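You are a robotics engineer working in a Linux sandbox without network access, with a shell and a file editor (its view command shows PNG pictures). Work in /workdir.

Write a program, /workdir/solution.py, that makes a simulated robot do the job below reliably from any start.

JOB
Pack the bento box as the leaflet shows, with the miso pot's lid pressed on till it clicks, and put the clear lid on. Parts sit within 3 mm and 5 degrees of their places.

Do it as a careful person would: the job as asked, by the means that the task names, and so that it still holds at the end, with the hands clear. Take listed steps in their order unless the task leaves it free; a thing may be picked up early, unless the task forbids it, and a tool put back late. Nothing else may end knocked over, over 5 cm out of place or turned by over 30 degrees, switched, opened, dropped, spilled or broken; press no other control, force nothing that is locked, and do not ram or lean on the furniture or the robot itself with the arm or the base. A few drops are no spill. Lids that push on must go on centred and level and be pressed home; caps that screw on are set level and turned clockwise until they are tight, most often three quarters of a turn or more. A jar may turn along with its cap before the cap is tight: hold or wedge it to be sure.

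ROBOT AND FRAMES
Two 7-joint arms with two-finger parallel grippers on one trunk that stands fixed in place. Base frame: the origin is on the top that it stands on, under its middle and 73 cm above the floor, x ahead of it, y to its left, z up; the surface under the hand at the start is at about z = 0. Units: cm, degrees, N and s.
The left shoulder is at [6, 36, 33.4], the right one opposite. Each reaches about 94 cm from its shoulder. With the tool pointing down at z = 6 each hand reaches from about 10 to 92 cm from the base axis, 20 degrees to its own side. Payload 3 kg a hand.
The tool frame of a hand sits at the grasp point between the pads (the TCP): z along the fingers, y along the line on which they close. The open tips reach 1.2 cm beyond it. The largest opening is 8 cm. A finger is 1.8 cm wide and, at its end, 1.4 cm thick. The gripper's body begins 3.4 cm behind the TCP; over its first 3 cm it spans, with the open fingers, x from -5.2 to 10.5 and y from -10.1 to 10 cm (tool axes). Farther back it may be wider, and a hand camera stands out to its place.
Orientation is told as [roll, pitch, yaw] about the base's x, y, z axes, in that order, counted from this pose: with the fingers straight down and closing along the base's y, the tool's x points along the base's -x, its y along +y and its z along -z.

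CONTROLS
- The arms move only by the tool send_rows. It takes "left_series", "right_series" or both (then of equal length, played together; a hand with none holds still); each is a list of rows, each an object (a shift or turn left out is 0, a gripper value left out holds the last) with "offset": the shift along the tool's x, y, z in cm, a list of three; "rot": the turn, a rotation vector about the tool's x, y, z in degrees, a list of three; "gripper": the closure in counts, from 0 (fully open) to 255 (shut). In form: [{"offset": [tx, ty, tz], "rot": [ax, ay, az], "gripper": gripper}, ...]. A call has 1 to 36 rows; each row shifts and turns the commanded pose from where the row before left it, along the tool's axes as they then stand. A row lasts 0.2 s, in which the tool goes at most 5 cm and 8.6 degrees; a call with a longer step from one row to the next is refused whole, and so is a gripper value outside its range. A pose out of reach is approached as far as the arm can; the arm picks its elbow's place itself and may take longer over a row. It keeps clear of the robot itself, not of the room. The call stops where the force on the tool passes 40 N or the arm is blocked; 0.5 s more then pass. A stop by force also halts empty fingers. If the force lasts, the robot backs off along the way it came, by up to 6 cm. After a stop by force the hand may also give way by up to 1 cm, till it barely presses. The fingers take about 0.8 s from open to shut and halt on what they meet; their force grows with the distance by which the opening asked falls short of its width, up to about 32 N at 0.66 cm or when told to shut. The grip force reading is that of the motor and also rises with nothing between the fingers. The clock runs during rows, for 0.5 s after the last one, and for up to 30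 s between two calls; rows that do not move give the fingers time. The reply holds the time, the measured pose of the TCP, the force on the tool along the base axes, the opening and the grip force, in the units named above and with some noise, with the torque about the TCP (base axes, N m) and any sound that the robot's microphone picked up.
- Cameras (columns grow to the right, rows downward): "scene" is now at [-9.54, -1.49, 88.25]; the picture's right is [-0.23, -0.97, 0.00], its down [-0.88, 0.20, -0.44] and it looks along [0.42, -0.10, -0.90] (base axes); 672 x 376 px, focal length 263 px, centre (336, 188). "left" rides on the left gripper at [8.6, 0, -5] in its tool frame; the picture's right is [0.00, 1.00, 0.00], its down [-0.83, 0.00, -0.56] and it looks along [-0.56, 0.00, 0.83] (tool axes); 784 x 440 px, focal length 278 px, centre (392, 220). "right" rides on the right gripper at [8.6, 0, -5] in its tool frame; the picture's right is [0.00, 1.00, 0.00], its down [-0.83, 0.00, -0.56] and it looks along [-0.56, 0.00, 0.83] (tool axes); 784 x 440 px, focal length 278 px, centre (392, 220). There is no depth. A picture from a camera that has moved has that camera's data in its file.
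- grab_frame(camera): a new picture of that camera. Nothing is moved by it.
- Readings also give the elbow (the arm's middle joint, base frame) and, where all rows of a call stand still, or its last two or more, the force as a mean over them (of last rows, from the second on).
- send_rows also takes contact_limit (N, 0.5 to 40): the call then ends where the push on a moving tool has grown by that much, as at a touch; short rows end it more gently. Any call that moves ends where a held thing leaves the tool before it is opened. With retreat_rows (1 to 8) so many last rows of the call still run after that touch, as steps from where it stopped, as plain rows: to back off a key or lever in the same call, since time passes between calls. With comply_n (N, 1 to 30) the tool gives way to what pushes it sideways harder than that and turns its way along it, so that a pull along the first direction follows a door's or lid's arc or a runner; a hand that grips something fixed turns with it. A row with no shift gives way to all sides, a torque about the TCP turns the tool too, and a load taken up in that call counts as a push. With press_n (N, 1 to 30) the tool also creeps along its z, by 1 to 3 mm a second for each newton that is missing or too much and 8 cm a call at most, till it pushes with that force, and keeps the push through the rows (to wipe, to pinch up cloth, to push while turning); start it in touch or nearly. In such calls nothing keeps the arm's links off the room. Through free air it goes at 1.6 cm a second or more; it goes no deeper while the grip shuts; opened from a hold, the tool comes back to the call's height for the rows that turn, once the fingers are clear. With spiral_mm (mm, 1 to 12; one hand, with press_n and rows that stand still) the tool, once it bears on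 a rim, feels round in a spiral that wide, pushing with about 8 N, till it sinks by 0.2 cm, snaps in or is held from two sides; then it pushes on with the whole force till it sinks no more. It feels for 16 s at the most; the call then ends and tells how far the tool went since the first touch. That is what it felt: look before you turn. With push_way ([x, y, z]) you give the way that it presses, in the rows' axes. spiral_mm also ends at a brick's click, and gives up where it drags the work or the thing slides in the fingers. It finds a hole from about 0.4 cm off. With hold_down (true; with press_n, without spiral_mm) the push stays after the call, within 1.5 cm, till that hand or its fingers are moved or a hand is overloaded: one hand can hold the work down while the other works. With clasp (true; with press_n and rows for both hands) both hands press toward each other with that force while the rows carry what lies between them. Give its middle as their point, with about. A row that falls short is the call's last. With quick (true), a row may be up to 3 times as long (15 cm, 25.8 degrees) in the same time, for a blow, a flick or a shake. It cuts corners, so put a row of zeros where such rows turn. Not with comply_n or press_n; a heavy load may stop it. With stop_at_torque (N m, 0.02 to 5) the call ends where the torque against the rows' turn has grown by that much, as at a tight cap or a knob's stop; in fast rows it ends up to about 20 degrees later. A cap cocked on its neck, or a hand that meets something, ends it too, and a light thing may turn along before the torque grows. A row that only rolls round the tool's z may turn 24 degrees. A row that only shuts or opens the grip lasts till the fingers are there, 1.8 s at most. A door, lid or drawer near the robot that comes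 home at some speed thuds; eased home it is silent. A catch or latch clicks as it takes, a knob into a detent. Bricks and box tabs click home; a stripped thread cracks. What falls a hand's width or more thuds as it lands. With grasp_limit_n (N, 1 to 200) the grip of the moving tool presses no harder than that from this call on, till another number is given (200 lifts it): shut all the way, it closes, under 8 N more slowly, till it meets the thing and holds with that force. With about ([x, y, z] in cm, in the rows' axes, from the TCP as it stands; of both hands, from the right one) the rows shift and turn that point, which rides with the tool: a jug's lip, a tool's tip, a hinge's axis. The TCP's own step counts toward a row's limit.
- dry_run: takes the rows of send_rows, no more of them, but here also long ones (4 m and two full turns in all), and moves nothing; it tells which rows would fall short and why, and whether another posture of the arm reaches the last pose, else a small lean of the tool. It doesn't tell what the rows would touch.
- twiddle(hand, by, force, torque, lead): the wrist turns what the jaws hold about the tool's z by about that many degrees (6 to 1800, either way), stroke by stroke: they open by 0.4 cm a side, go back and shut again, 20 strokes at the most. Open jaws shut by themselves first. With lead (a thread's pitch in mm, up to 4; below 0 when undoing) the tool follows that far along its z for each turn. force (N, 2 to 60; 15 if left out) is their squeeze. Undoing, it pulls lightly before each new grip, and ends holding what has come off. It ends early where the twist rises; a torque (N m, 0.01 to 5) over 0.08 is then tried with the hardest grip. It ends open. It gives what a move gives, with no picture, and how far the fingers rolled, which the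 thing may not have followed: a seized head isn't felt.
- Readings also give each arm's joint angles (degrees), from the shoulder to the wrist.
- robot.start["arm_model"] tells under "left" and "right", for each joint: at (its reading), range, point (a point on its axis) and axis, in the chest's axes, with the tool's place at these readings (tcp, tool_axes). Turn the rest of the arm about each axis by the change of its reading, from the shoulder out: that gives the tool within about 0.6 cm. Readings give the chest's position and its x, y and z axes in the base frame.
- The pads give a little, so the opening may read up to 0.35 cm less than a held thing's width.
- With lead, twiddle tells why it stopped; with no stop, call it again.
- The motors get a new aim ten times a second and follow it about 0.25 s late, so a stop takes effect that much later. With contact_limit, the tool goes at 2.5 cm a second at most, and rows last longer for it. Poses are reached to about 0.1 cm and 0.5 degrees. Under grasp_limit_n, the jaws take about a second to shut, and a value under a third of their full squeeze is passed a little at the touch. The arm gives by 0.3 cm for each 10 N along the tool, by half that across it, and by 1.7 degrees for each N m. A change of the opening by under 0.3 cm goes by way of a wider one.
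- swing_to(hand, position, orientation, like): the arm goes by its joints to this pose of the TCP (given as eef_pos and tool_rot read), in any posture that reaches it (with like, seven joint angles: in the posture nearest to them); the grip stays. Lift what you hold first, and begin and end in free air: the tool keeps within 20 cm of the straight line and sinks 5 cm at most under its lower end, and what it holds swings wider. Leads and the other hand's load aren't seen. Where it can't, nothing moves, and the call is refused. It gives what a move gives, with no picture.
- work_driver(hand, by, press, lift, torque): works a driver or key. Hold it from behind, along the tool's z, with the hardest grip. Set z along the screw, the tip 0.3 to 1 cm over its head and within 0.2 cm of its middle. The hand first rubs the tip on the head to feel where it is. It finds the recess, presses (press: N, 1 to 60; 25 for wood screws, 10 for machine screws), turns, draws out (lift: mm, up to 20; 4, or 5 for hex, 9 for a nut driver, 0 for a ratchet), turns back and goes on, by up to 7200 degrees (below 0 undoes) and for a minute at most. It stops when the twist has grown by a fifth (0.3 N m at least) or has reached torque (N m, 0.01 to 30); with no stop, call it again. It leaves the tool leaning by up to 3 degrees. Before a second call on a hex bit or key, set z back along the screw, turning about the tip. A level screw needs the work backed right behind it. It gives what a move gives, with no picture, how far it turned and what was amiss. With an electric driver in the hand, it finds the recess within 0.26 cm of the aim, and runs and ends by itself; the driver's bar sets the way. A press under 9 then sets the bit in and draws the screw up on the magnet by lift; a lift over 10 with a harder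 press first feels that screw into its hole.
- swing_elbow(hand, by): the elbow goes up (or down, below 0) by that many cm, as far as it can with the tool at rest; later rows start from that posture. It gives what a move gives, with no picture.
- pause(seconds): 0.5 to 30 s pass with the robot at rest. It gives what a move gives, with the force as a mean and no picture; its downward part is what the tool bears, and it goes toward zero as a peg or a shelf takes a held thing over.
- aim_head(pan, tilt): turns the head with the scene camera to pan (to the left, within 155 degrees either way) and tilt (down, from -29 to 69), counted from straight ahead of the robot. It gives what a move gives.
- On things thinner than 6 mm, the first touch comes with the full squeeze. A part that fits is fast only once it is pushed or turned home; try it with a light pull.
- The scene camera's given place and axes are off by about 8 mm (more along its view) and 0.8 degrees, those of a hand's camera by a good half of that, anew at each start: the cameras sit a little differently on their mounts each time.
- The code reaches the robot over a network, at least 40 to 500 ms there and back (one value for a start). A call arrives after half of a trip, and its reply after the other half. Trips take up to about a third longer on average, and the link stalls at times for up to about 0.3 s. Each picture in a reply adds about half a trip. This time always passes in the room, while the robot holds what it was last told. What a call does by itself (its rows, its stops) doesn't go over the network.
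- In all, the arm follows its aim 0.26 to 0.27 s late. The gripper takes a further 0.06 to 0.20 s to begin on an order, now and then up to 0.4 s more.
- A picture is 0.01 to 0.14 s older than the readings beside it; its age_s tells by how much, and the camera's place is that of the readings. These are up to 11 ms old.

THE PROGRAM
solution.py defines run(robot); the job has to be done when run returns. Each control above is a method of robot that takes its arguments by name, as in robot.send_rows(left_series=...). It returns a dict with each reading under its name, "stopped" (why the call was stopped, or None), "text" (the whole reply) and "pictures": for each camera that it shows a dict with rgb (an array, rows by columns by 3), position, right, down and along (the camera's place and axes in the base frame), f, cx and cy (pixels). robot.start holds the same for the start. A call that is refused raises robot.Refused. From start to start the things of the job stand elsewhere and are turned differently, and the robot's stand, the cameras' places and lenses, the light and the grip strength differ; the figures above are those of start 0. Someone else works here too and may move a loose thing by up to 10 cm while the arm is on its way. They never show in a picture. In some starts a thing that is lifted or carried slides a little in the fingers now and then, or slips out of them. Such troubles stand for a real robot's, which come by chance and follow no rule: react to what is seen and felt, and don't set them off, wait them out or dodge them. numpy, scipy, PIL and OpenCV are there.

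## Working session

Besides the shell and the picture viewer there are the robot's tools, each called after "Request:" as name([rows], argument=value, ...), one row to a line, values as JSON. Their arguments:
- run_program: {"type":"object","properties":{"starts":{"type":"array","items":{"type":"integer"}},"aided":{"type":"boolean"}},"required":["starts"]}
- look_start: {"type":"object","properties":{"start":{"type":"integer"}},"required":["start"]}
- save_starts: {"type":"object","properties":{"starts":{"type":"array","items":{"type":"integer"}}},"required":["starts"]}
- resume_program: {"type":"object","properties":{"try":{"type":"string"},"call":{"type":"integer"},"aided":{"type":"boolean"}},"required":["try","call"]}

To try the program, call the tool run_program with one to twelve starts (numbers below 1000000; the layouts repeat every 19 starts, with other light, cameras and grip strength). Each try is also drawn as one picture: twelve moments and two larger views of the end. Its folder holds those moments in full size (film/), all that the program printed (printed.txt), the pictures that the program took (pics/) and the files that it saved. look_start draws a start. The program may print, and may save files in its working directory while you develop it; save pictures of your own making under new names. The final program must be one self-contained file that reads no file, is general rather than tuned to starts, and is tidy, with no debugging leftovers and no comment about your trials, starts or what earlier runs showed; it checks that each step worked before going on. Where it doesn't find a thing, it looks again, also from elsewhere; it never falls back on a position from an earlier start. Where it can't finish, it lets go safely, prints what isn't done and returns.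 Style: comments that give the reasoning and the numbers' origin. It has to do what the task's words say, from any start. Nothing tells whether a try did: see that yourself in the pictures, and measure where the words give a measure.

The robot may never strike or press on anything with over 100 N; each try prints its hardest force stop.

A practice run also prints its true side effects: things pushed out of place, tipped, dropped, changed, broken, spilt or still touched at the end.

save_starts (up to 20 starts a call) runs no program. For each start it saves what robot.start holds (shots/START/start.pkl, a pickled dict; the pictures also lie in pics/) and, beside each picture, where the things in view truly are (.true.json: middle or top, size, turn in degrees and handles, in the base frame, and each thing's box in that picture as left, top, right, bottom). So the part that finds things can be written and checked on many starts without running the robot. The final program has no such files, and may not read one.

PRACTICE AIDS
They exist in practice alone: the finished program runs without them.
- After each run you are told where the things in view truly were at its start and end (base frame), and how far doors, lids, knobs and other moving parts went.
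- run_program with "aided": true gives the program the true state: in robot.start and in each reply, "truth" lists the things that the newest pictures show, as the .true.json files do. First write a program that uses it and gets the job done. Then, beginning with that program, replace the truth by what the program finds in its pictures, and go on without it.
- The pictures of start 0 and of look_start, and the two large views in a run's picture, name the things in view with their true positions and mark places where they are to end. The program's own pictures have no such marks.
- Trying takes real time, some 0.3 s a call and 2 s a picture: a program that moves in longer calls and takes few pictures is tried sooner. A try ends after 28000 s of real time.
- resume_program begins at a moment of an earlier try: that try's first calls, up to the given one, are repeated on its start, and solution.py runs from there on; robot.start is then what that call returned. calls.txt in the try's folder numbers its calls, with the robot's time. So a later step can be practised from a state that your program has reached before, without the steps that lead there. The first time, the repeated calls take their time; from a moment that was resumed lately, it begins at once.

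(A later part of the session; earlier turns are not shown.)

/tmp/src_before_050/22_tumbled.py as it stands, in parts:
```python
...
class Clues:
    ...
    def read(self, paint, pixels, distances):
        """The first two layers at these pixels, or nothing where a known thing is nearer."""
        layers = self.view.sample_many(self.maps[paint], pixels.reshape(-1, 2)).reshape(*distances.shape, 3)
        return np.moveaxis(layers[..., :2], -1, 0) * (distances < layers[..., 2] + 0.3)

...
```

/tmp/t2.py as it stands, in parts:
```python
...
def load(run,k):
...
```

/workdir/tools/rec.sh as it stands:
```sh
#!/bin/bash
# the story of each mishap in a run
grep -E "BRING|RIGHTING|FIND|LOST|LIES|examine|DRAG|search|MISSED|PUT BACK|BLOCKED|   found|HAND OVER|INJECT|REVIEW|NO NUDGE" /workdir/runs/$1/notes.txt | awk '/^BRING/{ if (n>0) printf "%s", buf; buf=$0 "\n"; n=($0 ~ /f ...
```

Request:
run_program(starts=[125,126,129,130,132], aided=true)

```text
start 125: the program ran to its end; ended at 2106 s after 1379 calls; force stops 0; side effects: none; picture: runs/050_start125/film.png
truly, at the start (base frame, cm): bento box middle [27.2, -4.5, 2.4], turned -98.0 degrees; long divider middle [48.4, -36.3, 2.9], turned -97.0 degrees; short divider middle [44.8, -35.9, 2.9], turned -97.0 degrees; rice roll middle [35.8, 29.8, 2.3], turned -93.0 degrees; rice roll middle [35.4, 23.3, 2.3], turned -93.0 degrees; rice roll middle [35.1, 16.8, 2.3], turned -93.0 degrees; omelette slice middle [27.2, 23.7, 2.0], turned -93.0 degrees; omelette slice middle [26.9, 17.2, 2.0], turned -93.0 degrees; sushi roll middle [19.9, 24.1, 2.1], turned -93.0 degrees; sushi roll middle [19.6, 17.6, 2.1], turned -93.0 degrees; cherry tomato middle [20.3, 30.8, 2.1], turned -93.0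 degrees; meatball middle [27.6, 30.4, 2.2], turned -93.0 degrees; green side cup middle [49.6, 5.4, 1.0], turned -102.0 degrees; orange side cup middle [42.9, -1.8, 1.0], turned -83.0 degrees; miso pot middle [44.7, -9.4, 1.3], turned -59.0 degrees; bento lid middle [27.2, -37.6, 1.7], turned -90.0 degrees
truly, at the end (base frame, cm): bento box middle [26.6, -4.7, 2.4], turned -97.0 degrees; long divider middle [26.5, -4.7, 2.4], turned -97.0 degrees; short divider middle [26.5, -4.7, 2.4], turned -7.0 degrees; rice roll middle [31.3, -2.9, 2.0], turned -98.0 degrees; rice roll middle [31.8, 0.7, 2.0], turned -97.0 degrees; rice roll middle [32.2, 4.3, 2.0], turned -97.0 degrees; omelette slice middle [23.3, 4.1, 1.7], turned -97.0 degrees; omelette slice middle [22.5, -0.4, 1.7], turned -98.0 degrees; sushi roll middle [21.3, -10.2, 1.8], turned -98.0 degrees; sushi roll middle [21.8, -6.5, 1.8], turned -96.0 degrees; cherry tomato middle [30.5, -8.5, 2.2], turned -107.0 degrees; meatball middle [29.9, -14.0, 2.2], turned -77.0 degrees; green side cup middle [30.6, -8.5, 1.5], turned -49.0 degrees; orange side cup middle [29.9, -13.8, 1.5], turned -80.0 degrees; miso pot middle [20.9, -13.7, 1.8], turned -66.0 degrees; bento lid middle [26.6, -4.7, 5.5], turned -97.0 degrees

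start 126: the program ran to its end; ended at 1940 s after 1383 calls; force stops 0; side effects: none; picture: runs/050_start126/film.png
truly, at the start (base frame, cm): bento box middle [30.2, -4.9, 2.4], turned -86.0 degrees; long divider middle [50.0, -37.1, 2.9], turned -87.0 degrees; short divider middle [46.4, -37.3, 2.9], turned -87.0 degrees; rice roll middle [32.1, 27.5, 2.3], turned -94.0 degrees; rice roll middle [31.7, 21.0, 2.3], turned -94.0 degrees; rice roll middle [31.3, 14.5, 2.3], turned -94.0 degrees; omelette slice middle [23.5, 21.5, 2.0], turned -94.0 degrees; omelette slice middle [23.1, 15.0, 2.0], turned -94.0 degrees; sushi roll middle [16.3, 22.0, 2.1], turned -94.0 degrees; sushi roll middle [15.9, 15.5, 2.1], turned -94.0 degrees; cherry tomato middle [16.7, 28.7, 2.1], turned -94.0 degrees; meatball middle [24.0, 28.2, 2.2], turned -94.0 degrees; green side cup middle [41.8, 12.9, 1.0], turned -118.0 degrees; orange side cup middle [45.2, -0.5, 1.0], turned -76.0 degrees; miso pot middle [44.1, -9.8, 1.3], turned -66.0 degrees; bento lid middle [28.5, -36.5, 1.7], turned -73.0 degrees
truly, at the end (base frame, cm): bento box middle [29.9, -5.4, 2.4], turned -86.0 degrees; long divider middle [29.9, -5.4, 2.4], turned -86.0 degrees; short divider middle [29.9, -5.4, 2.4], turned -176.0 degrees; rice roll middle [34.2, -2.7, 2.0], turned -86.0 degrees; rice roll middle [34.0, 0.9, 2.0], turned -86.0 degrees; rice roll middle [33.6, 4.5, 2.0], turned -85.0 degrees; omelette slice middle [25.3, -2.1, 1.7], turned -86.0 degrees; omelette slice middle [25.0, 2.6, 1.7], turned -85.0 degrees; sushi roll middle [25.6, -8.1, 1.8], turned -86.0 degrees; sushi roll middle [26.0, -11.7, 1.8], turned -87.0 degrees; cherry tomato middle [34.6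, -8.5, 2.2], turned -135.0 degrees; meatball middle [35.2, -13.8, 2.2], turned -51.0 degrees; green side cup middle [34.7, -8.4, 1.5], turned -115.0 degrees; orange side cup middle [35.0, -13.8, 1.5], turned 47.0 degrees; miso pot middle [26.3, -15.5, 1.8], turned 166.0 degrees; bento lid middle [29.9, -5.5, 5.5], turned -86.0 degrees

start 129: the program ran to its end; ended at 1383 s after 817 calls; force stops 1, the hardest at 40 N; side effects: none; picture: runs/050_start129/film.png
truly, at the start (base frame, cm): bento box middle [31.4, -0.4, 2.4], turned -92.0 degrees; long divider middle [49.6, -38.5, 2.9], turned -84.0 degrees; short divider middle [46.0, -38.8, 2.9], turned -84.0 degrees; rice roll middle [42.3, 32.0, 2.3], turned -89.0 degrees; rice roll middle [42.4, 25.5, 2.3], turned -89.0 degrees; rice roll middle [42.5, 19.0, 2.3], turned -89.0 degrees; omelette slice middle [34.2, 25.4, 2.0], turned -89.0 degrees; omelette slice middle [34.3, 18.9, 2.0], turned -89.0 degrees; sushi roll middle [26.9, 25.3, 2.1], turned -89.0 degrees; sushi roll middle [27.0, 18.8, 2.1], turned -89.0 degrees; cherry tomato middle [26.8, 32.0, 2.1], turned -89.0 degrees; meatball middle [34.1, 32.1, 2.2], turned -89.0 degrees; green side cup middle [47.6, 7.7, 1.0], turned -76.0 degrees; orange side cup middle [47.3, -2.2, 1.0], turned -61.0 degrees; miso pot middle [48.0, -10.7, 1.3], turned -86.0 degrees; bento lid middle [30.0, -37.1, 1.7], turned -88.0 degrees
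truly, at the end (base frame, cm): bento box middle [31.2, -0.8, 2.4], turned -93.0 degrees; long divider middle [31.2, -0.8, 2.4], turned 87.0 degrees; short divider middle [31.3, -0.8, 2.4], turned -3.0 degrees; rice roll middle [35.9, 1.4, 2.0], turned -93.0 degrees; rice roll middle [36.0, 4.9, 2.0], turned -93.0 degrees; rice roll middle [36.1, 8.6, 2.0], turned -92.0 degrees; omelette slice middle [26.9, 3.0, 1.7], turned -93.0 degrees; omelette slice middle [27.1, 7.7, 1.7], turned -93.0 degrees; sushi roll middle [26.5, -6.7, 1.8], turned -92.0 degrees; sushi roll middle [26.7, -3.0, 1.8], turned -93.0 degrees; cherry tomato middle [35.7, -4.4, 2.2], turned -122.0 degrees; meatball middle [35.3, -9.9, 2.3], turned -92.0 degrees; green side cup middle [35.6, -4.3, 1.5], turned -18.0 degrees; orange side cup middle [35.2, -9.7, 1.5], turned -19.0 degrees; miso pot middle [26.4, -10.2, 1.8], turned -29.0 degrees; bento lid middle [31.2, -0.8, 5.5], turned -93.0 degrees

start 130: the program ran to its end; ended at 2271 s after 1440 calls; force stops 0; side effects: none; picture: runs/050_start130/film.png
truly, at the start (base frame, cm): bento box middle [30.0, -3.3, 2.4], turned -85.0 degrees; long divider middle [49.7, -36.4, 2.9], turned -92.0 degrees; short divider middle [46.1, -36.3, 2.9], turned -92.0 degrees; rice roll middle [39.1, 27.8, 2.3], turned -125.0 degrees; rice roll middle [35.4, 22.5, 2.3], turned -125.0 degrees; rice roll middle [31.6, 17.2, 2.3], turned -125.0 degrees; omelette slice middle [28.6, 27.2, 2.0], turned -125.0 degrees; omelette slice middle [24.9, 21.8, 2.0], turned -125.0 degrees; sushi roll middle [22.6, 31.3, 2.1], turned -125.0 degrees; sushi roll middle [18.9, 26.0, 2.1], turned -125.0 degrees; cherry tomato middle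 [26.4, 36.9, 2.1], turned -125.0 degrees; meatball middle [32.4, 32.7, 2.2], turned -125.0 degrees; green side cup middle [46.5, 7.0, 1.0], turned -81.0 degrees; orange side cup middle [45.2, -0.7, 1.0], turned -91.0 degrees; miso pot middle [46.4, -10.3, 1.3], turned -82.0 degrees; bento lid middle [29.5, -31.9, 1.7], turned -98.0 degrees
truly, at the end (base frame, cm): bento box middle [29.8, -3.6, 2.4], turned -85.0 degrees; long divider middle [29.8, -3.6, 2.4], turned -85.0 degrees; short divider middle [29.7, -3.6, 2.4], turned -175.0 degrees; rice roll middle [34.1, -0.8, 2.0], turned -85.0 degrees; rice roll middle [33.7, 2.9, 2.0], turned -85.0 degrees; rice roll middle [33.4, 6.4, 2.0], turned 95.0 degrees; omelette slice middle [25.0, -0.1, 1.7], turned -85.0 degrees; omelette slice middle [24.7, 4.4, 1.7], turned -85.0 degrees; sushi roll middle [25.8, -9.8, 1.8], turned -86.0 degrees; sushi roll middle [25.6, -6.3, 1.8], turned -85.0 degrees; cherry tomato middle [34.6, -6.6, 2.2], turned -163.0 degrees; meatball middle [35.2, -11.9, 2.2], turned -59.0 degrees; green side cup middle [34.6, -6.4, 1.5], turned 68.0 degrees; orange side cup middle [35.1, -11.8, 1.5], turned 1.0 degrees; miso pot middle [26.1, -13.6, 1.8], turned -41.0 degrees; bento lid middle [29.8, -3.6, 5.5], turned -85.0 degrees

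start 132: the program ran to its end; ended at 2969 s after 1622 calls; force stops 0; side effects: none; picture: runs/050_start132/film.png
truly, at the start (base frame, cm): bento box middle [28.2, -4.8, 2.4], turned -86.0 degrees; long divider middle [48.8, -37.4, 2.9], turned -96.0 degrees; short divider middle [45.2, -37.0, 2.9], turned -96.0 degrees; rice roll middle [33.3, 28.0, 2.3], turned -98.0 degrees; rice roll middle [32.4, 21.6, 2.3], turned -98.0 degrees; rice roll middle [31.4, 15.2, 2.3], turned -98.0 degrees; omelette slice middle [24.2, 22.8, 2.0], turned -98.0 degrees; omelette slice middle [23.3, 16.3, 2.0], turned -98.0 degrees; sushi roll middle [17.0, 23.8, 2.1], turned -98.0 degrees; sushi roll middle [16.1, 17.4, 2.1], turned -98.0 degrees; cherry tomato middle [18.0, 30.5, 2.1], turned -98.0 degrees; meatball middle [25.2, 29.4, 2.2], turned -98.0 degrees; green side cup middle [44.6, 9.4, 1.0], turned -69.0 degrees; orange side cup middle [47.4, -3.3, 1.0], turned -85.0 degrees; miso pot middle [49.1, -10.6, 1.3], turned -73.0 degrees; bento lid middle [29.7, -34.1, 1.7], turned -85.0 degrees
truly, at the end (base frame, cm): bento box middle [27.3, -5.0, 2.4], turned -85.0 degrees; long divider middle [27.4, -5.0, 2.4], turned -85.0 degrees; short divider middle [27.4, -5.0, 2.4], turned -176.0 degrees; rice roll middle [31.6, -2.4, 2.0], turned -85.0 degrees; rice roll middle [31.4, 1.3, 2.0], turned -86.0 degrees; rice roll middle [31.2, 4.8, 2.0], turned -86.0 degrees; omelette slice middle [22.6, -1.7, 1.7], turned -86.0 degrees; omelette slice middle [22.3, 2.9, 1.7], turned -85.0 degrees; sushi roll middle [23.0, -7.8, 1.8], turned -86.0 degrees; sushi roll middle [23.2, -11.3, 1.8], turned -87.0 degrees; cherry tomato middle [32.2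, -7.9, 2.2], turned -138.0 degrees; meatball middle [32.5, -13.4, 2.3], turned -124.0 degrees; green side cup middle [32.1, -7.9, 1.5], turned -144.0 degrees; orange side cup middle [32.6, -13.4, 1.5], turned -69.0 degrees; miso pot middle [23.6, -15.0, 1.8], turned 71.0 degrees; bento lid middle [27.3, -5.0, 5.5], turned -85.0 degrees
```

```bash
cd /workdir; tools/sum.sh 050; for s in 125 126 129 130 132; do echo "=== $s"; grep -c DRAG runs/050_start$s/notes.txt; grep -n "passed its limit" runs/050_start$s/trace.txt | cut -c1-330; done
```

```text
== 050_start125  
   rice(r) LOST,FIND; omelette(r) LOST,FIND,RIGHTING,FIND,RIGHTING,MISSED,FIND,RIGHTING,MISSED,FIND,RIGHTING,FIND,RIGHTING,FIND; sushi(r) MISSED,FIND X2; pot(l) LOST,FIND,DRAG,FIND,DRAG,FIND,DRAG,FIND,DRAG,FIND,DRAG,FIND,DRAG,FIND,DRAG,FIND,DRAG,FIND,DRAG,FIND,DRAG,FIND,DRAG,FIND,DRAG,FIND,DRAG,FIND,DRAG,FIND,DRAG,FIND,DRAG,FIND,DRAG,FIND,DRAG,FIND,RIGHTING,MISSED,FIND,RIGHTING,FIND; REV() NUDGEx2,RIGHTING,LOST,FIND
   worst [('omelette', 0.21), ('cherry', 0.15), ('sushi', 0.14)] turn 1.25 tilts [('meatball', 26)]
== 050_start126  
   rice(r) LOST,FIND; orange(r) LOST,FIND,RIGHTING,FIND; sushi(r) LOST,FIND; sushi(r) BLOCKEDx2,PUT BACK,FIND,nox5,RIGHTING,FIND,RIGHTING,FIND,RIGHTING,FIND; miso(l) LOST,FIND,RIGHTING,FIND,RIGHTING,FIND; REV() NUDGE,PINCHx4,NUDGEx2; REV() NUDGE,PINCHx2; miso(l) PUT BACK,FIND
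   worst [('cherry', 0.2), ('rice', 0.11), ('meatball', 0.11)] turn 1.8 tilts [('meatball', 26)]
== 050_start129  
   long(r) LOST,FIND; long(r) passed its limit,HAND OVER; short(r) LOST,FIND; REV() DRAG,FIND; short(r) HAND OVER; bento(r) LOST,FIND,DRAG,FIND,RIGHTING,FIND; REV() PINCH
   worst [('meatball', 0.22), ('cherry', 0.18), ('sushi', 0.16)] turn 0.84 tilts [('meatball', 10)]
== 050_start130  
   rice(r) LOST,FIND; omelette(r) LOST,FIND,RIGHTING,FIND,RIGHTING,LOST,FIND,RIGHTING,FIND; orange(r) LOST,FIND,RIGHTING,FIND; green(r) LOST,FIND; meatball(r) LOST,FIND; meatball(r) PINCHx4,NUDGE; sushi(r) LOST,FIND; REV() PINCHx2; miso(r) LOST,FIND,RIGHTING,LOST,FIND,RIGHTING; pot(l) LOST,FIND,RIGHTING,FIND,DRAG,FIND,DRAG,FIND,RIGHTING,FIND,nox6,RIGHTING,LOST,FIND,RIGHTING,FIND
   worst [('meatball', 0.21), ('omelette', 0.1), ('cherry', 0.1)] turn 0.97 tilts [('rice', 180), ('meatball', 26)]
== 050_start132  
   long(r) aside 0.; omelette(r) LOST,FIND,RIGHTING,FIND; orange(r) LOST,FIND; green(r) LOST,FIND,RIGHTING,FIND; sushi(r) LOST,FIND,DRAG,FIND,DRAG,FIND,DRAG,FIND,RIGHTING,FIND,RIGHTING,FIND,DRAG,FIND,RIGHTING,LOST,FIND,RIGHTING,FIND,RIGHTING,FIND; sushi(l) LOST,FIND; miso(l) LOST,FIND,RIGHTING,FIND,RIGHTING,FIND; pot(l) LOST,FIND,RIGHTING,FIND,DRAG,FIND,RIGHTING,LOST,FINDx2,DRAG,FIND,DRAG,FIND,DRAG,FIND,RIGHTING; bento(l) PUT BACK
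   worst [('rice', 0.26), ('rice', 0.16), ('orange', 0.14)] turn 1.68 tilts []
=== 125
18
=== 126
0
=== 129
2
49:79 t167 send_ r take/close_on/feel_to n7 at [ 43.4 -24.4   1.2  87.7   0.   -0.2] e [-0.01  0.01  0.16 -0.17 -0.02 -0.28] o4.41 F [ 0.2 -0.7  0.8] J [ 17  22   0 154  -1   4 -70] stopped in row 7 (right hand): the force on the tool passed its limit at 40 N (the readings are from after the stop)
=== 130
2
=== 132
8
```

```bash
cd /workdir; tools/rec.sh 050_start125 200 | grep -v "FIND\|examine" | tail -62; sed -n 44,54p runs/050_start129/trace.txt | cut -c1-260
```

```text
REVIEW
BRING cherry tomato [ 20.34 30.79 0.8 -90. ] right fetch
RIGHTING cherry tomato right [ 20.55 30.66 3.09 150. -18. 0. ] 4.30 put [ 34.7 19.35 3.09 142.51 -18. 0. ] end tilt 0
BRING sushi roll [ 19.96 24.13 0.8 -90.97] right [19.96 24.13 3. 89.03 0. 0. ] 4.50 put [21.68 -9.56 2.7 82.37 0. 0. ]
 MISSED [ 0.06 -0.1 2.63 1.18 0.1 0.1 ] 4.49
 found [ 19.9 24.16 0.8 -92.49] 1.00 err [-0. 0.06 0. 0.51]
BRING sushi roll [ 19.9 24.16 0.8 -92.49] right [19.9 24.16 3. 87.51 0. 0. ] 4.50 put [21.71 -9.61 2.7 82.4 0. 0. ]
 MISSED [ 0.01 0.01 3.58 2.41 -0.1 -0.4 ] 4.50
 found [ 19.94 24.13 0.8 -93.74] 1.00 err [ 0.04 0.03 0. -0.74]
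BRING sushi roll [ 19.94 24.13 0.8 -93.74] right fetch
RIGHTING sushi roll right [ 19.94 24.13 3. 116.26 0. 0. ] 4.50 put [ 33. 16.5 3. 112.42 -0. 0. ] end tilt 0
BRING pot lid [ 49.52 -17.06 0. -90. ] left [ 49.52 -17.06 1.5 -15. 0. 0. ] 4.50 put [ 21.32 -13.12 4. -97.54 0. 0. ]
 INJECT pot lid [ 31.17 -14.46 7.8 -68.4 -0.1 -0.2 ]
 LOST [ 25.48 -13.66 7.71 -85.4 -0.2 0. ] 3.94
 LIES [ 33.24 -15.81 1.88 43.46 0.63 -78.15] tilt 78
 DRAG meatball [ 30.16 -13.28 2.3 ] [ 30.16 -13.28 5. 82.41 0. 0. ] [-2.07 0.75] -56.28
 LIES [ 33.18 -15.82 1.79 50.6 31.2 -63.69] tilt 68
 DRAG meatball [ 28.81 -13.58 2.3 ] [ 28.81 -13.58 5. 82.34 0. 0. ] [-0.21 1.18] -8.06
 LIES [ 33.13 -15.81 1.81 17.85 -43.47 -58.63] tilt 68
 DRAG pot lid [ 32.8 -15.42 2.02] [ 32.8 -15.42 4.83 82.35 0. 0. ] [-0.21 1.18] -44.11
 LIES [ 32.64 -15.42 2.08 -138.8 -85.19 83.78] tilt 89
 DRAG meatball [ 29.15 -13.38 2.3 ] [ 29.15 -13.38 5. 82.31 0. 0. ] [-0.6 1.04] -35.34
 LIES [ 32.64 -15.41 2.07 -144.07 -87.59 88.67] tilt 90
 DRAG meatball [ 29.23 -13.17 2.3 ] [ 29.23 -13.17 5. 82.31 0. 0. ] [-0.6 1.04] -37.25
 LIES [ 32.66 -15.4 2.09 -143.97 -20.83 89.76] tilt 90
 DRAG meatball [ 29.26 -13.07 2.3 ] [ 29.26 -13.07 5. 82.37 0. 0. ] [-0.21 1.18] -38.56
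 LIES [ 32.64 -15.37 2.05 -143.82 78.54 91.24] tilt 90
 DRAG meatball [ 29.56 -12.6 2.3 ] [ 29.56 -12.6 5. 82.39 0. 0. ] [-0.92 0.77] -37.48
 LIES [ 32.69 -15.38 2.15 37.58 -71.97 -91.33] tilt 90
 DRAG meatball [ 29.56 -12.66 2.3 ] [ 29.56 -12.66 5. 82.42 0. 0. ] [-0.92 0.77] -25.55
 LIES [ 32.65 -15.4 2.08 -146.21 47.53 89.07] tilt 89
 DRAG meatball [ 29.55 -12.68 2.3 ] [ 29.55 -12.68 5. 82.31 0. 0. ] [-0.92 -0.77] -5.89
 LIES [ 32.61 -15.39 2.03 35.13 18.43 -87.05] tilt 87
 DRAG meatball [ 28.96 -13.21 2.3 ] [ 28.96 -13.21 5. 82.47 0. 0. ] [-0.6 1.04] -43.93
 LIES [ 32.63 -15.39 2.09 -102.32 -88.72 47.01] tilt 89
 DRAG meatball [ 28.68 -13.22 2.3 ] [ 28.68 -13.22 5. 82.34 0. 0. ] [-0.6 1.04] -29.59
 LIES [ 32.63 -15.36 2.06 -144.95 10.62 89.8 ] tilt 90
 DRAG pot lid [ 32.31 -14.91 2.06] [ 32.31 -14.91 4.78 82.39 0. 0. ] [0.21 1.18] -0.52
 LIES [ 33.11 -15.79 1.78 -89.31 -62.78 34.67] tilt 68
 DRAG pot lid [ 32.79 -15.4 1.98] [ 32.79 -15.4 4.77 82.35 0. 0. ] [-0.6 1.04] -55.77
 LIES [ 32.62 -15.51 2.12 -143.02 84.57 84.26] tilt 89
 DRAG pot lid [ 32.25 -15.11 2.13] [ 32.25 -15.11 4.84 82.4 0. 0. ] [0.21 1.18] -30.71
 LIES [ 33.27 -15.65 1.78 178.07 61.39 35.63] tilt 67
 DRAG pot lid [ 32.89 -15.32 2. ] [ 32.89 -15.32 4.8 172.41 0. 0. ] [-0.21 1.18] -67.05
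 LIES [ 33.67 -14.4 2.1 47.87 36.05 -90.27] tilt 90
 DRAG pot lid [ 33.26 -14.03 2.1 ] [ 33.26 -14.03 4.82 172.42 0. 0. ] [-0.38 2.17] -46.57
 LIES [ 32.39 -12.21 0.5 47.81] tilt 0
 DRAG cherry tomato [31.02 -7.99 2.2 ] [31.02 -7.99 4.75 82.36 0. 0. ] [-0.6 1.04] -19.45
 LIES [ 32.33 -12.23 0.5 47.85] tilt 0
 DRAG meatball [ 28.36 -13.04 2.3 ] [ 28.36 -13.04 5. 172.41 0. 0. ] [-1.1 1.91] -52.20
 LIES [ 32.39 -12.21 0.5 47.84] tilt 0
RIGHTING pot lid right [ 32.39 -12.21 2. 152.84 0. 0. ] 3.90 put [ 43.5 -12. 1.5 142.4 -0. 0. ] end tilt 0
 MISSED [ 0.03 -0. 0.62 -0.06 0. 0.1 ] 3.86
 LIES [ 32.46 -12.2 0.5 47.99] tilt 0
RIGHTING pot lid right [ 32.66 -12.3 2.43 152.99 5. 0. ] 3.70 put [ 40.53 -12.24 1.94 97.5 4.5 0. ] end tilt 1
 LIES [ 40.57 -12.04 -0. -7.49] tilt 0
REVIEW
RIGHTING meatball right [ 29.89 -13.84 4. 82.81 0. 0. ] 4.50 put [ 43.6 -18.01 3.5 82.64 -0. 0. ] end tilt 0
 LOST [ 29.95 -13.85 4.53 82.9 -0.2 0.1 ] 2.23
 LIES [ 29.84 -13.77 0.9 -0.03] tilt 0
REVIEW
REVIEW
72 t152 send_ l calibrate/look_from/travel n15 at [ 31.7  -0.4  15.  179.9  -0.1   0. ] e [-0.05  0.07  0.01 -0.1  -0.1   0.  ] o8.02 F [-0.2  0.3  0.3] J [   8    3   46  148   -4   30 -122] 
74 t155 send_ l look_down_on/look_from/travel n6 at [ 27.1  -0.5  17.  179.9  34.2   0. ] e [-0.01 -0.04  0.05 -0.1   0.    0.  ] o8.02 F [0.2 0.  0.2] J [ -1 -15  67 157 -51  23 -67] 
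76 t158 swing l use/park/swing n0 at [42.  46.  42.  -0.1 -0.1 -0.3] e [ 14.9   46.47  25.01 179.9  -34.3   -0.3 ] o8.02 F [-0.6  0.2 -0.2] J [-15 -34  -1 138   0  76 -16] 
77 t162 send_ r take/hover/travel n16 at [ 43.5 -24.3   7.2  87.8   0.3   0.1] e [0.08 0.03 0.03 0.01 0.19 0.11] o4.41 F [-0.2  0.7  0.3] J [ 18   9  -1 157   0  14 -70] 
78 t164 send_ r take/close_on/feel_to n7 at [ 43.3 -24.3   4.2  87.7   0.   -0.2] e [ 0.01  0.05  0.07 -0.08  0.09 -0.09] o4.41 F [0.1 0.1 0. ] J [ 17  16   0 156   0   8 -70] 
79 t167 send_ r take/close_on/feel_to n7 at [ 43.4 -24.4   1.2  87.7   0.   -0.2] e [-0.01  0.01  0.16 -0.17 -0.02 -0.28] o4.41 F [ 0.2 -0.7  0.8] J [ 17  22   0 154  -1   4 -70] stopped in row 7 (right hand): the force on the tool passed its limit at 40 N (th
80 t169 send_ r take/close_on/shut n1 at [ 43.4 -24.4   1.2  87.7   0.   -0.1] e [-0.01 -0.01 -0.01  0.    0.    0.1 ] o3.71 F [ 0.3 -0.1  0.1] J [ 17  22   0 154  -1   4 -70] 
81 t175 send_ r bring/rescue/lift n26 at [ 43.3 -24.5  14.   87.7   0.   -0.1] e [-0.05 -0.06  0.    0.    0.    0.1 ] o3.71 F [-0.9  0.2 -0.3] J [ 16  -4   1 158   0  26 -70] 
82 t180 send_ r bring/rescue/hand_over n20 at [31.9  2.3 20.6 87.8  0.1 -0.1] e [-0.11  0.08 -0.11  0.1   0.1   0.1 ] o3.71 F [-0.2 -0.3 -1.2] J [ 33  -4  23 143   2  40 -33] 
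83 t181 swing r rescue/hand_over/lift_elbow n0 at [31.9  2.4 20.7 87.7  0.  -0.1] e [-0.08  0.1  -0.01  0.    0.    0.1 ] o3.71 F [-0.3  0.4 -1. ] J [ 33  -4  23 143   2  40 -33] 
84 t183 send_ r bring/rescue/hand_over n8 at [32.   2.3 20.7 43.8 -0.1 22.4] e [ 0.03  0.01 -0.03 -0.05 -0.1   0.  ] o3.71 F [ 0.6 -0.1 -0.6] J [ 31  -3  20 144  36  42 -21] 
```

```bash
cd /workdir; grep -n "MISSED" -B6 runs/050_start125/notes.txt | grep -A7 "BRING sushi" | cut -c1-200 | head -30; grep -n "close_on" runs/050_start125/trace.txt | grep "at \[\(19.9\|20. \)" | cut -c1-420
```

```text
380-BRING sushi roll [ 19.96  24.13   0.8  -90.97] right [19.96 24.13  3.   89.03  0.    0.  ] 4.50 put [21.68 -9.56  2.7  82.37  0.    0.  ]
381-   [pic 132 call 542 t 867 sight]
382-   see sushi roll [ 19.85  24.07   0.8  -95.38] 0.81 err [-0.05 -0.03  0.   -2.38]
383-   [pic 133 call 545 t 870 missed]
384:   MISSED [ 0.06 -0.1   2.63  1.18  0.1   0.1 ] 4.49
--
388-   [pic 135 call 551 t 878 find]
389-   found [ 19.9   24.16   0.8  -92.49] 1.00 err [-0.    0.06  0.    0.51]
390-BRING sushi roll [ 19.9   24.16   0.8  -92.49] right [19.9  24.16  3.   87.51  0.    0.  ] 4.50 put [21.71 -9.61  2.7  82.4   0.    0.  ]
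391-   [pic 136 call 554 t 883 sight]
392-   see sushi roll [ 19.87  24.08   0.8  -95.81] 0.78 err [-0.03 -0.02  0.   -2.81]
393-   [pic 137 call 556 t 885 missed]
394:   MISSED [ 0.01  0.01  3.58  2.41 -0.1  -0.4 ] 4.50
--
741-   see pot lid [ 32.34 -12.21   0.5   47.81] 0.34
742-   [pic 254 call 981 t 1626 inspect]
410:543 t869 send_ r take/close_on/feel_to n5 at [19.9 24.   5.6 85.7  0.1  0.1] e [-0.21 -0.15  0.28  0.95  0.2   0.1 ] o4.49 F [-0.3 -0.2 -0.7] J [ 76  36   1 112  -1  33  -8] 
411:544 t870 send_ r take/close_on/trim n1 at [19.9 24.   5.6 85.8  0.1  0.1] e [-0.18 -0.21  0.63  1.75  0.27  0.17] o4.49 F [ 0.  -0.6 -0.4] J [ 76  36   1 112  -1  33  -8] 
412:546 t871 send_ r take/close_on/open_to n1 at [19.9 24.   5.6 85.8  0.1  0.1] e [ 0.    0.   -0.01  0.    0.    0.  ] o4.49 F [ 0.5  0.8 -1.2] J [ 76  36   1 112  -1  33  -8] 
413:547 t872 send_ r take/close_on/rise n2 at [19.9 24.   8.3 85.8  0.1  0.1] e [-0.02  0.02 -0.32  0.    0.    0.  ] o4.49 F [-0.4 -0.4 -0.4] J [ 76  32   1 112  -1  35  -8] 
418:555 t885 send_ r take/close_on/feel_to n5 at [19.9 24.1  6.6 86.6 -0.1 -0.4] e [ 0.07 -0.08  1.13  2.3  -0.3  -0.8 ] o4.50 F [-0.5 -0.4 -0.7] J [ 77  35   0 112  -1  33  -9] 
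419:557 t886 send_ r take/close_on/open_to n1 at [19.9 24.1  6.6 86.6 -0.1 -0.4] e [0. 0. 0. 0. 0. 0.] o4.50 F [-0.1 -0.8 -0.1] J [ 77  35   0 112  -1  33  -9] 
420:558 t887 send_ r take/close_on/rise n2 at [20.  24.1  9.6 86.6 -0.2 -0.4] e [ 0.1   0.02 -0.03  0.   -0.1   0.  ] o4.50 F [0.5 0.2 0.2] J [ 72  31   5 112  -5  36  -6] 
```

```bash
cd /workdir; ls runs | sed 's/_start.*//' | uniq -c | tr '\n' ' '; cat > /tmp/mb.py <<'P'
import glob,re,pickle,numpy as np,sys
for d in sorted(glob.glob('/workdir/runs/0[3-5]*_start*')):
    try: N=open(d+'/notes.txt').read().split('\n'); L=pickle.load(open(d+'/log.pkl','rb'))
    except Exception: continue
    y0=None
    for e in L:
        for t in e['truth']:
            if t['name']=='meatball' and y0 is None: y0=t['yaw']
    on=False;out=[]
    for n in N:
        if n.startswith('BRING'):
            on='meatball' in n
            if on:
                v=re.findall(r'\[(.*?)\]',n)
                if len(v)>1: out.append('grip %.0f'%((float(v[1].split()[3])-(y0 or 0)+90)%180-90))
                else: out.append('fetch')
        elif n.startswith('REVIEW'): on=False
        if on:
            if 'shut' in n: out.append('w'+n.split()[-1])
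            if 'carried' in n: out.append('c '+re.sub(r' +',' ',n[11:]))
            if 'LOST' in n or 'PINCH' in n: out.append(n.split()[0])
            if n.startswith('   down'): out.append('dz'+re.findall(r'\[(.*?)\]',n)[0].split()[2])
            if n.startswith('RESULT meatball'): out.append('T'+(re.findall(r'tilt (\d+)',n) or ['?'])[0])
    if out and y0 is not None: print(d[-12:],' '.join(out)[:150])
P
python3 /tmp/mb.py | tail -90
```

```text
      1 003       1 004       1 005       1 006       1 007       1 008       1 009       1 010       1 011       1 012       4 013       2 014       2 015       1 016       4 017       6 018       1 019       2 020       6 021       6 022       6 023       8 024       3 026       2 027       2 028       2 029       2 030       2 031       1 032       8 033       4 034      12 035       1 036       1 037       2 038       8 039      12 040       8 041       8 042       1 043      10 044      12 045      10 046       1 047       1 048      12 049       5 050 /033_start21 grip 28 w3.01 c 3.01 slide [-0.04 0.09 -0. 0. ] tilt 0 dz0.27 T26 PINCH T26
/033_start22 grip 13 w2.91 c 2.91 slide [-0.03 -0.01 0.03 0. ] tilt 0 dz0.14 T0
/033_start23 grip 25 w2.97 c 2.97 slide [ 0.11 -0.01 -0.06 0. ] tilt 0 dz0.23 T0
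/033_start25 grip -14 w2.94 c 2.94 slide [-0.02 0.03 -0.03 0. ] tilt 0 dz0.18 T10 PINCH T0 PINCH T10 PINCH T10
/033_start31 grip 34 w3.01 LOST grip 4 w3.03 c 3.04 slide [ 0.05 -0.02 -0.01 0. ] tilt 0 dz0.48 T0
/034_start21 grip 28 w2.99 c 2.99 slide [-0.06 0.05 -0.01 0. ] tilt 0 dz0.16 T0 T0 PINCH T0 PINCH T26 PINCH T26 PINCH T26 PINCH T26 T26 PINCH T26 PINCH T26 PINCH T
/034_start24 grip 38 w3.00 c 3.00 slide [0.12 0.06 0.01 0. ] tilt 0 dz0.27 T0 T0 PINCH T10 PINCH T26 PINCH T26 PINCH T26 T26 T26 PINCH T26 T26 PINCH T26 PINCH T10 
/034_start25 grip -14 w2.92 c 2.92 slide [-0.02 -0.02 -0.01 0. ] tilt 0 dz0.15 T0 PINCH T10 T10 PINCH T10 PINCH T0 PINCH T0 T0 T0 T0 PINCH T3 PINCH T10 PINCH T10 T
/034_start27 grip 9 grip -21 w2.87 c 2.87 slide [ 0.06 -0.05 -0.07 0. ] tilt 2 dz0.18 T0 PINCH T0 PINCH T0 PINCH T0 PINCH T0 T0 PINCH T0 PINCH T0 PINCH T0 PINCH T0
/035_start24 grip 38 w3.04 c 3.04 slide [ 0.03 0.02 -0.05 0. ] tilt 0 dz0.15 T0 T0
/035_start26 grip -14 w2.90 c 2.90 slide [ 0.08 -0.09 0.06 0. ] tilt 0 dz0.25 T0
/035_start27 grip 9 w2.91 c 2.91 slide [ 0.07 0.02 -0.01 0. ] tilt 0 dz0.18 T0
/035_start28 grip -16 w2.91 c 2.91 slide [-0.04 -0.04 -0.04 0. ] tilt 0 dz0.24 T10
/035_start29 grip -21 w2.90 dz0.05 grip 84 grip 84 w2.92 c 2.92 slide [-0.06 -0.08 -0.32 0. ] tilt 10 dz0.3 T10
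/035_start30 grip 3 w2.98 c 2.98 slide [ 0.04 -0.04 -0.02 0. ] tilt 1 dz0.28 T10 PINCH T10
/035_start32 grip 54 w2.92 c 2.92 slide [0.14 0.06 0.05 0. ] tilt 0 dz0.2 T0
/035_start34 grip -1 w3.00 c 3.00 slide [ 0.1 -0.01 0.04 0. ] tilt 0 dz0.18 T10 PINCH T10
/035_start35 grip 35 w3.03 c 3.03 slide [ 0.01 0.04 -0.02 0. ] tilt 0 dz0.25 T0
/035_start36 grip 13 w2.91 c 2.91 slide [ 0.08 0.03 -0.02 0. ] tilt 0 dz0.18 T0 PINCH T0
/035_start37 grip 38 w3.08 c 3.08 slide [ 0.02 0.09 -0.02 0. ] tilt 0 dz0.2 T0
/038_start40 grip 28 w2.98
/038_start41 grip 13 w2.91
/039_start42 grip 25 w2.95
/039_start43 grip 38 w3.03
/039_start44 grip -14 w2.90
/039_start46 grip 9 w2.93
/039_start47 grip -16 w2.88
/039_start48 grip -51 w2.96 dz0.07 grip -6 w2.97
/039_start49 grip -12 w2.96
040_start100 grip 38 w3.02 c 3.02 slide [ 0.04 0.04 -0.02 0. ] tilt 0 dz0.28 T0
/040_start20 grip 28 w3.05 c 3.05 slide [ 0.06 -0.02 0.04 0. ] tilt 0 dz0.18 T0 PINCH T10 PINCH T10
/040_start21 grip 28 w3.01 c 3.01 slide [ 0.02 0.01 -0.02 0. ] tilt 0 dz0.14 T0
/040_start22 grip 13 w2.93 c 2.93 slide [0.05 0. 0.09 0. ] tilt 0 dz0.23 T20 PINCH T25 PINCH T26 PINCH T26 PINCH T26
/040_start23 grip 25 w2.99 LOST grip 20 w2.76 c 2.75 slide [ 0.09 -0.14 -1. 0. ] tilt 98 dz0.48 T102 T97 PINCH T97
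/040_start25 grip -14 w2.95 c 2.95 slide [-0.08 -0.03 -0.06 0. ] tilt 0 dz0.26 T26 PINCH T26 PINCH T26 PINCH T26 PINCH T26 T26 T26
/040_start26 grip -14 w2.91 c 2.91 slide [-0.09 -0. 0.03 0. ] tilt 0 dz0.15 T0
/040_start27 grip 9 w2.96 c 2.96 slide [0.03 0.03 0.03 0. ] tilt 1 dz0.16 T0
/040_start28 grip -16 w2.91 c 2.88 slide [-0.01 -0.07 -0.01 0. ] tilt 0 dz0.26 T0
/040_start29 fetch w2.96 dz0.05 grip 2 w2.90 c 2.90 slide [ 0.09 0.02 -0.11 0. ] tilt 0 dz0.24 T0 T0
/040_start30 grip 3 w2.97 c 2.96 slide [-0.03 0. -0.03 0. ] tilt 1 dz0.23 T0 T0
/040_start31 grip 34 w3.03 LOST grip 10 w3.01 c 3.01 slide [ 0.02 0.03 -0.38 0. ] tilt 10 dz0.52 T0
/041_start25 grip -14 w2.90 c 2.91 slide [-0.07 0.01 0.03 0. ] tilt 0 dz0.23 T0 T0
/041_start29 fetch w2.88 LOST fetch w2.94 dz0.03 grip 1 w2.94 c 2.94 slide [ 0.01 0.08 -1.16 0. ] tilt 132 dz0.51 T133
/041_start33 grip 35 w3.03 c 3.03 slide [ 0.02 0.03 -0.01 0. ] tilt 0 dz0.21 T0
/041_start34 grip -1 w2.96 c 2.96 slide [ 0.1 0.02 -0.03 0. ] tilt 0 dz0.09 T10
/041_start35 grip 35 w3.03 LOST grip 36 w2.83 LOST grip 70 fetch fetch fetch fetch grip 41 w2.98 c 2.98 slide [-0.04 0.07 -0.4 0. ] tilt 70 dz0.04 T69 PINCH T57 PI
/041_start36 grip 13 w3.00 LOST grip 10 w3.51 grip 10 w3.51 grip 15 w3.53 grip 19 w3.59 grip -87 w2.77 c 2.80 slide [ 0.09 0.17 -1.09 0. ] tilt 114 dz0.46 T114
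/042_start29 fetch w2.88 dz0.13 grip -13 w2.86 c 2.82 slide [-0.04 0.04 -0.89 0. ] tilt 24 dz0.22 T26
/042_start32 grip 54 w2.99 c 2.98 slide [0.14 0.1 0.04 0. ] tilt 0 dz0.23 T0 T0
/042_start34 grip -1 w2.97 c 2.97 slide [ 0.01 0.02 -0.02 0. ] tilt 0 dz0.15 T0
/042_start35 grip 35 w3.04 LOST w2.67 LOST w2.51 w2.79 dz0.04 grip -4 w2.94 c 2.94 slide [-0.05 0.08 -0.97 0. ] tilt 79 dz0.57 T97 PINCH T97 T97
/042_start36 grip 13 w2.95 c 2.95 slide [-0.03 0.04 0.01 0. ] tilt 0 dz0.17 T0
/042_start38 grip 9 w2.97 LOST fetch w3.06 dz0.01 grip -4 w2.94 c 2.94 slide [ 0.12 -0.08 -0.4 0. ] tilt 10 dz0.51 T10 PINCH T10
/044_start19 grip 9 w3.00 c 3.00 slide [-0.03 -0. 0.03 0. ] tilt 0 dz0.26 T0 T0
/044_start20 grip 28 grip 28 w2.89 c 2.92 slide [ 0.18 0.01 -0.71 0. ] tilt 97 dz0.25 T96
/044_start21 grip 28 w3.01 c 3.01 slide [ 0.05 0.05 -0.06 0. ] tilt 0 dz0.2 T0 PINCH T26 PINCH T26 PINCH T26 PINCH T26 T26 T26
/044_start22 grip 13 w2.90 c 2.90 slide [ 0.1 -0.04 0. 0. ] tilt 0 dz0.16 T0
/044_start23 grip 25 w3.00 c 3.00 slide [0.1 0.09 0.03 0. ] tilt 0 dz0.24 T0 T0
/044_start24 grip 38 grip 68 w2.84 c 2.85 slide [ 0.13 0.11 -0.27 0. ] tilt 5 dz4.42 LOST
/044_start25 grip -14 w2.93 c 2.93 slide [-0.03 -0.04 -0.05 0. ] tilt 0 dz0.27 T20 PINCH T26 PINCH T26 PINCH T26 PINCH T26 T26
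/044_start26 grip -14 w2.92 c 2.91 slide [-0.05 -0.05 0.05 0. ] tilt 1 dz0.15 T0
/044_start29 fetch w2.89 dz0.04 grip -12 w2.87 c 2.87 slide [-0.04 0. -0.77 0. ] tilt 26 dz0.21 T26
/044_start32 grip 54 w2.96 c 2.96 slide [0.02 0.11 0.01 0. ] tilt 0 dz0.18 T0
045_start101 grip -14 w2.91 c 2.91 slide [-0.07 -0. -0.07 0. ] tilt 1 dz0.26 T19 PINCH T26 PINCH T26 PINCH T26 PINCH T26
045_start102 grip -14 w2.91 c 2.91 slide [0.01 0.01 0.05 0. ] tilt 0 dz0.21 T0
045_start103 grip 9 w2.95 c 2.95 slide [ 0.06 0. -0.05 0. ] tilt 0 dz0.25 T0 PINCH T0
045_start104 grip -16 w2.95 c 2.95 slide [-0.06 -0.04 0.03 0. ] tilt 0 dz0.24 T0
045_start105 fetch w2.88 dz0.1 grip 2 grip -28 w2.84 c 2.84 slide [ 0.1 -0.06 -0.83 0. ] tilt 27 dz0.21 T26
045_start106 grip 3 w2.97 c 2.97 slide [ 0. -0.01 -0.03 0. ] tilt 0 dz0.22 T0
045_start107 grip 34 w3.04 c 3.04 slide [0.04 0.04 0.05 0. ] tilt 0 dz0.28 T0 T0
045_start108 grip 54 w2.97 LOST w2.73 LOST
045_start109 grip 35 w3.08 c 3.08 slide [ 0.01 0.06 -0.05 0. ] tilt 0 dz0.3 T0
045_start110 grip -1 w2.89 c 2.96 slide [ 0.02 0. -0.04 0. ] tilt 0 dz0.25 T0
045_start111 grip 35 w3.02 c 3.02 slide [0.05 0.03 0. 0. ] tilt 1 dz0.22 T0
/045_start26 grip -14 w2.90 c 2.90 slide [ 0. 0.02 -0.07 0. ] tilt 0 dz0.18 T0
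049_start122 grip 9 w2.93 c 2.93 slide [ 0.04 -0.07 -0.01 0. ] tilt 0 dz0.3 T0
049_start123 grip -16 w2.92 c 2.92 slide [-0. -0.06 0.03 0. ] tilt 0 dz0.22 T0
049_start124 fetch w2.87 dz0.12 grip -13 w2.85 c 2.85 slide [ 0.01 0.03 -0.81 0. ] tilt 27 dz0.16 T26
049_start125 grip 3 w2.95 c 2.95 slide [-0. -0.01 -0.05 0. ] tilt 0 dz0.18 T0
049_start126 grip 34 w3.03 c 3.03 slide [0.1 0.1 0.01 0. ] tilt 0 dz0.21 T0 T0
049_start127 grip 54 w3.00 c 3.00 slide [ 0.04 0.11 -0.02 0. ] tilt 0 dz0.28 T0
049_start128 grip 35 w3.03 c 3.03 slide [0.03 0.04 0. 0. ] tilt 1 dz0.22 T0 T0
049_start131 grip 13 w2.93 c 2.93 slide [ 0.02 0.06 -0.03 0. ] tilt 0 dz0.17 T0
049_start132 grip 38 w3.05 c 3.05 slide [-0.08 0.11 0.03 0. ] tilt 1 dz0.16 T0
049_start133 grip 9 w2.92 c 2.95 slide [-0.02 0.04 -0.02 0. ] tilt 0 dz0.19 T0
050_start125 grip 3 w2.99 c 2.99 slide [ 0.01 -0.02 -0.01 0. ] tilt 0 dz0.21 T0
050_start126 grip 34 w3.02 c 3.02 slide [-0.02 -0.01 -0.04 0. ] tilt 0 dz0.2 T0
050_start129 grip -1 w3.00 c 3.00 slide [-0. -0.03 -0.09 0. ] tilt 1 dz0.23 T10
050_start130 grip 35 w3.04 LOST grip 35 w3.02 c 3.02 dz0.47 T26 PINCH T26 PINCH T26 PINCH T26 PINCH T26 T26
050_start132 grip 38 w3.01 c 3.01 slide [ 0.04 0.08 -0.08 0. ] tilt 0 dz0.25 T0
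```

```bash
cd /workdir; cat /tmp/t2.py; cat /tmp/s10.py; ls runs/050_start130 runs/050_start130/pics | head -20; df -h /workdir | tail -1
```

```text
import runpy,numpy as np,pickle,os,re,glob,time,sys
os.chdir('/tmp')
M=runpy.run_path('/workdir/solution.py');globals().update({k:v for k,v in M.items() if k[:2]!='__'})
class R: start=pickle.load(open(glob.glob('/workdir/shots/*/start.pkl')[0],'rb'))
PARTS={p.name:p for p,_ in LEAFLET}
def load(run,k):
    run='/workdir/runs/'+run
    L=pickle.load(open(run+'/log.pkl','rb'));l=L[k] if isinstance(k,int) else k(L)
    P=Packer(R);P.box=l['box'];P.things=[Thing(PARTS[n],p) for n,p in l['things']];P.arm=P.arms['right']
    first=[x for x in L if len(x['things'])==16][0]
    for t in P.things:
        if t.part in DIVIDERS: t.home=[p for n,p in first['things'] if n==t.part.name][0]
        if not t.tumbled and covers(BOX,P.box,t.pose):
            for part,place in LEAFLET:
                if part is t.part and apart(compose(P.box,np.array(place,float)),t.pose)<.6: t.place=np.array(place,float)
    m=[x for x in open(run+'/notes.txt') if x.startswith('leaflet')][-1]
    for a in P.arms.values(): a.leaflet=np.array(re.search(r'\[(.*?)\]',m)[1].split(),float)
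    return P
if __name__=='__main__':
    P=load('041_start32',lambda L:[x for x in L if len(x['things'])==16][0])
    t=[t for t in P.things if t.part is LONG_DIVIDER][0]
    t0=time.time();w=sorted(P.direct_ways(t,compose(P.box,np.array([0,0,.5,0]))),key=lambda w:P.effort(*w))
    print([(x[0].arm.side,x[0].tool,round(P.effort(*x))) for x in w[:3] if P.effort(*x)<1e9],time.time()-t0)
    for run,part in (('041_start34',TOMATO),('041_start35',MEATBALL),('041_start36',ORANGE_CUP)):
        P=load(run,-1);t=[t for t in P.things if t.part is part][0]
        print(run,relative(P.box,t.pose),[(o.part.name,relative(P.box,o.pose)[:2]) for o in P.neighbours(t)],[p.name for p,_ in P.pending()][:2])
        t0=time.time();w=sorted(P.drags(t),key=lambda w:P.effort(*w))
        print(len(w),[(x[0].arm.side,x[0].tool,(x[1]-x[0].tool)[:2],round(P.effort(*x))) for x in w[:2] if P.effort(*x)<1e9],time.time()-t0)
        t0=time.time();print('grips',[len(list(P.any_grips(a,t) if t.tumbled else P.grips(a,t,(0,-10,-18,-25,-31,15,30,40),part.bite))) for a in P.arms.values()],time.time()-t0)
        for o in P.neighbours(t): print('  ',o.part.name,[(g.tool[2:],g.opening) for g in P.grips(P.arm,o,(0,),o.part.bite)][:2])
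import pickle,numpy as np,cv2,sys
R=pickle.load(open('/tmp/rice2.pkl','rb'))
def hp(a,s1=1.2,s2=4): return cv2.GaussianBlur(a,(0,0),s1)-cv2.GaussianBlur(a,(0,0),s2)
def bh(a): return cv2.GaussianBlur(cv2.morphologyEx(a,cv2.MORPH_BLACKHAT,cv2.getStructuringElement(cv2.MORPH_ELLIPSE,(7,7))),(0,0),1.0)
def score(ref,test,f):
    a=f(ref);best=-1
    for b in (f(test),f(test)[::-1,::-1].copy()):
        s=0
        for lo,hi in ((11,32),(99,120)):
            s+=cv2.matchTemplate(b[18-5:63+5,lo-4:hi+4],a[18:63,lo:hi],cv2.TM_CCOEFF_NORMED).max()/2
        best=max(best,s)
    return best
allrefs=[v[0][0][0] for v in R.values() if v[0]]
for name,f in (('hp',hp),('bh',bh)):
  out={0:[],90:[],180:[]}
  for r,(refs,tests) in R.items():
    for i,tilt,P in tests:
        for ref in refs[:3]:
            out[tilt].append([score(ref[0],p[0],f) for p in P])
  for k,v in out.items():
    if v:
        v=np.array(v);print(name,k,len(v),'view0',np.percentile(v[:,0],[0,10,50,90,100]).round(2),'mean',np.percentile(v.mean(1),[0,10,50,90,100]).round(2),'max',np.percentile(v.max(1),[0,10,50,90,100]).round(2))
runs/050_start130:
calls.txt
film
film.png
log.pkl
notes.txt
pics
printed.txt
solution.py
trace.txt

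runs/050_start130/pics:
000_left.json
000_left.png
000_right.json
000_right.png
000_scene.json
000_scene.png
004_right.json
004_right.png
/dev/vda        252G  9.9G   72G  13% /
```

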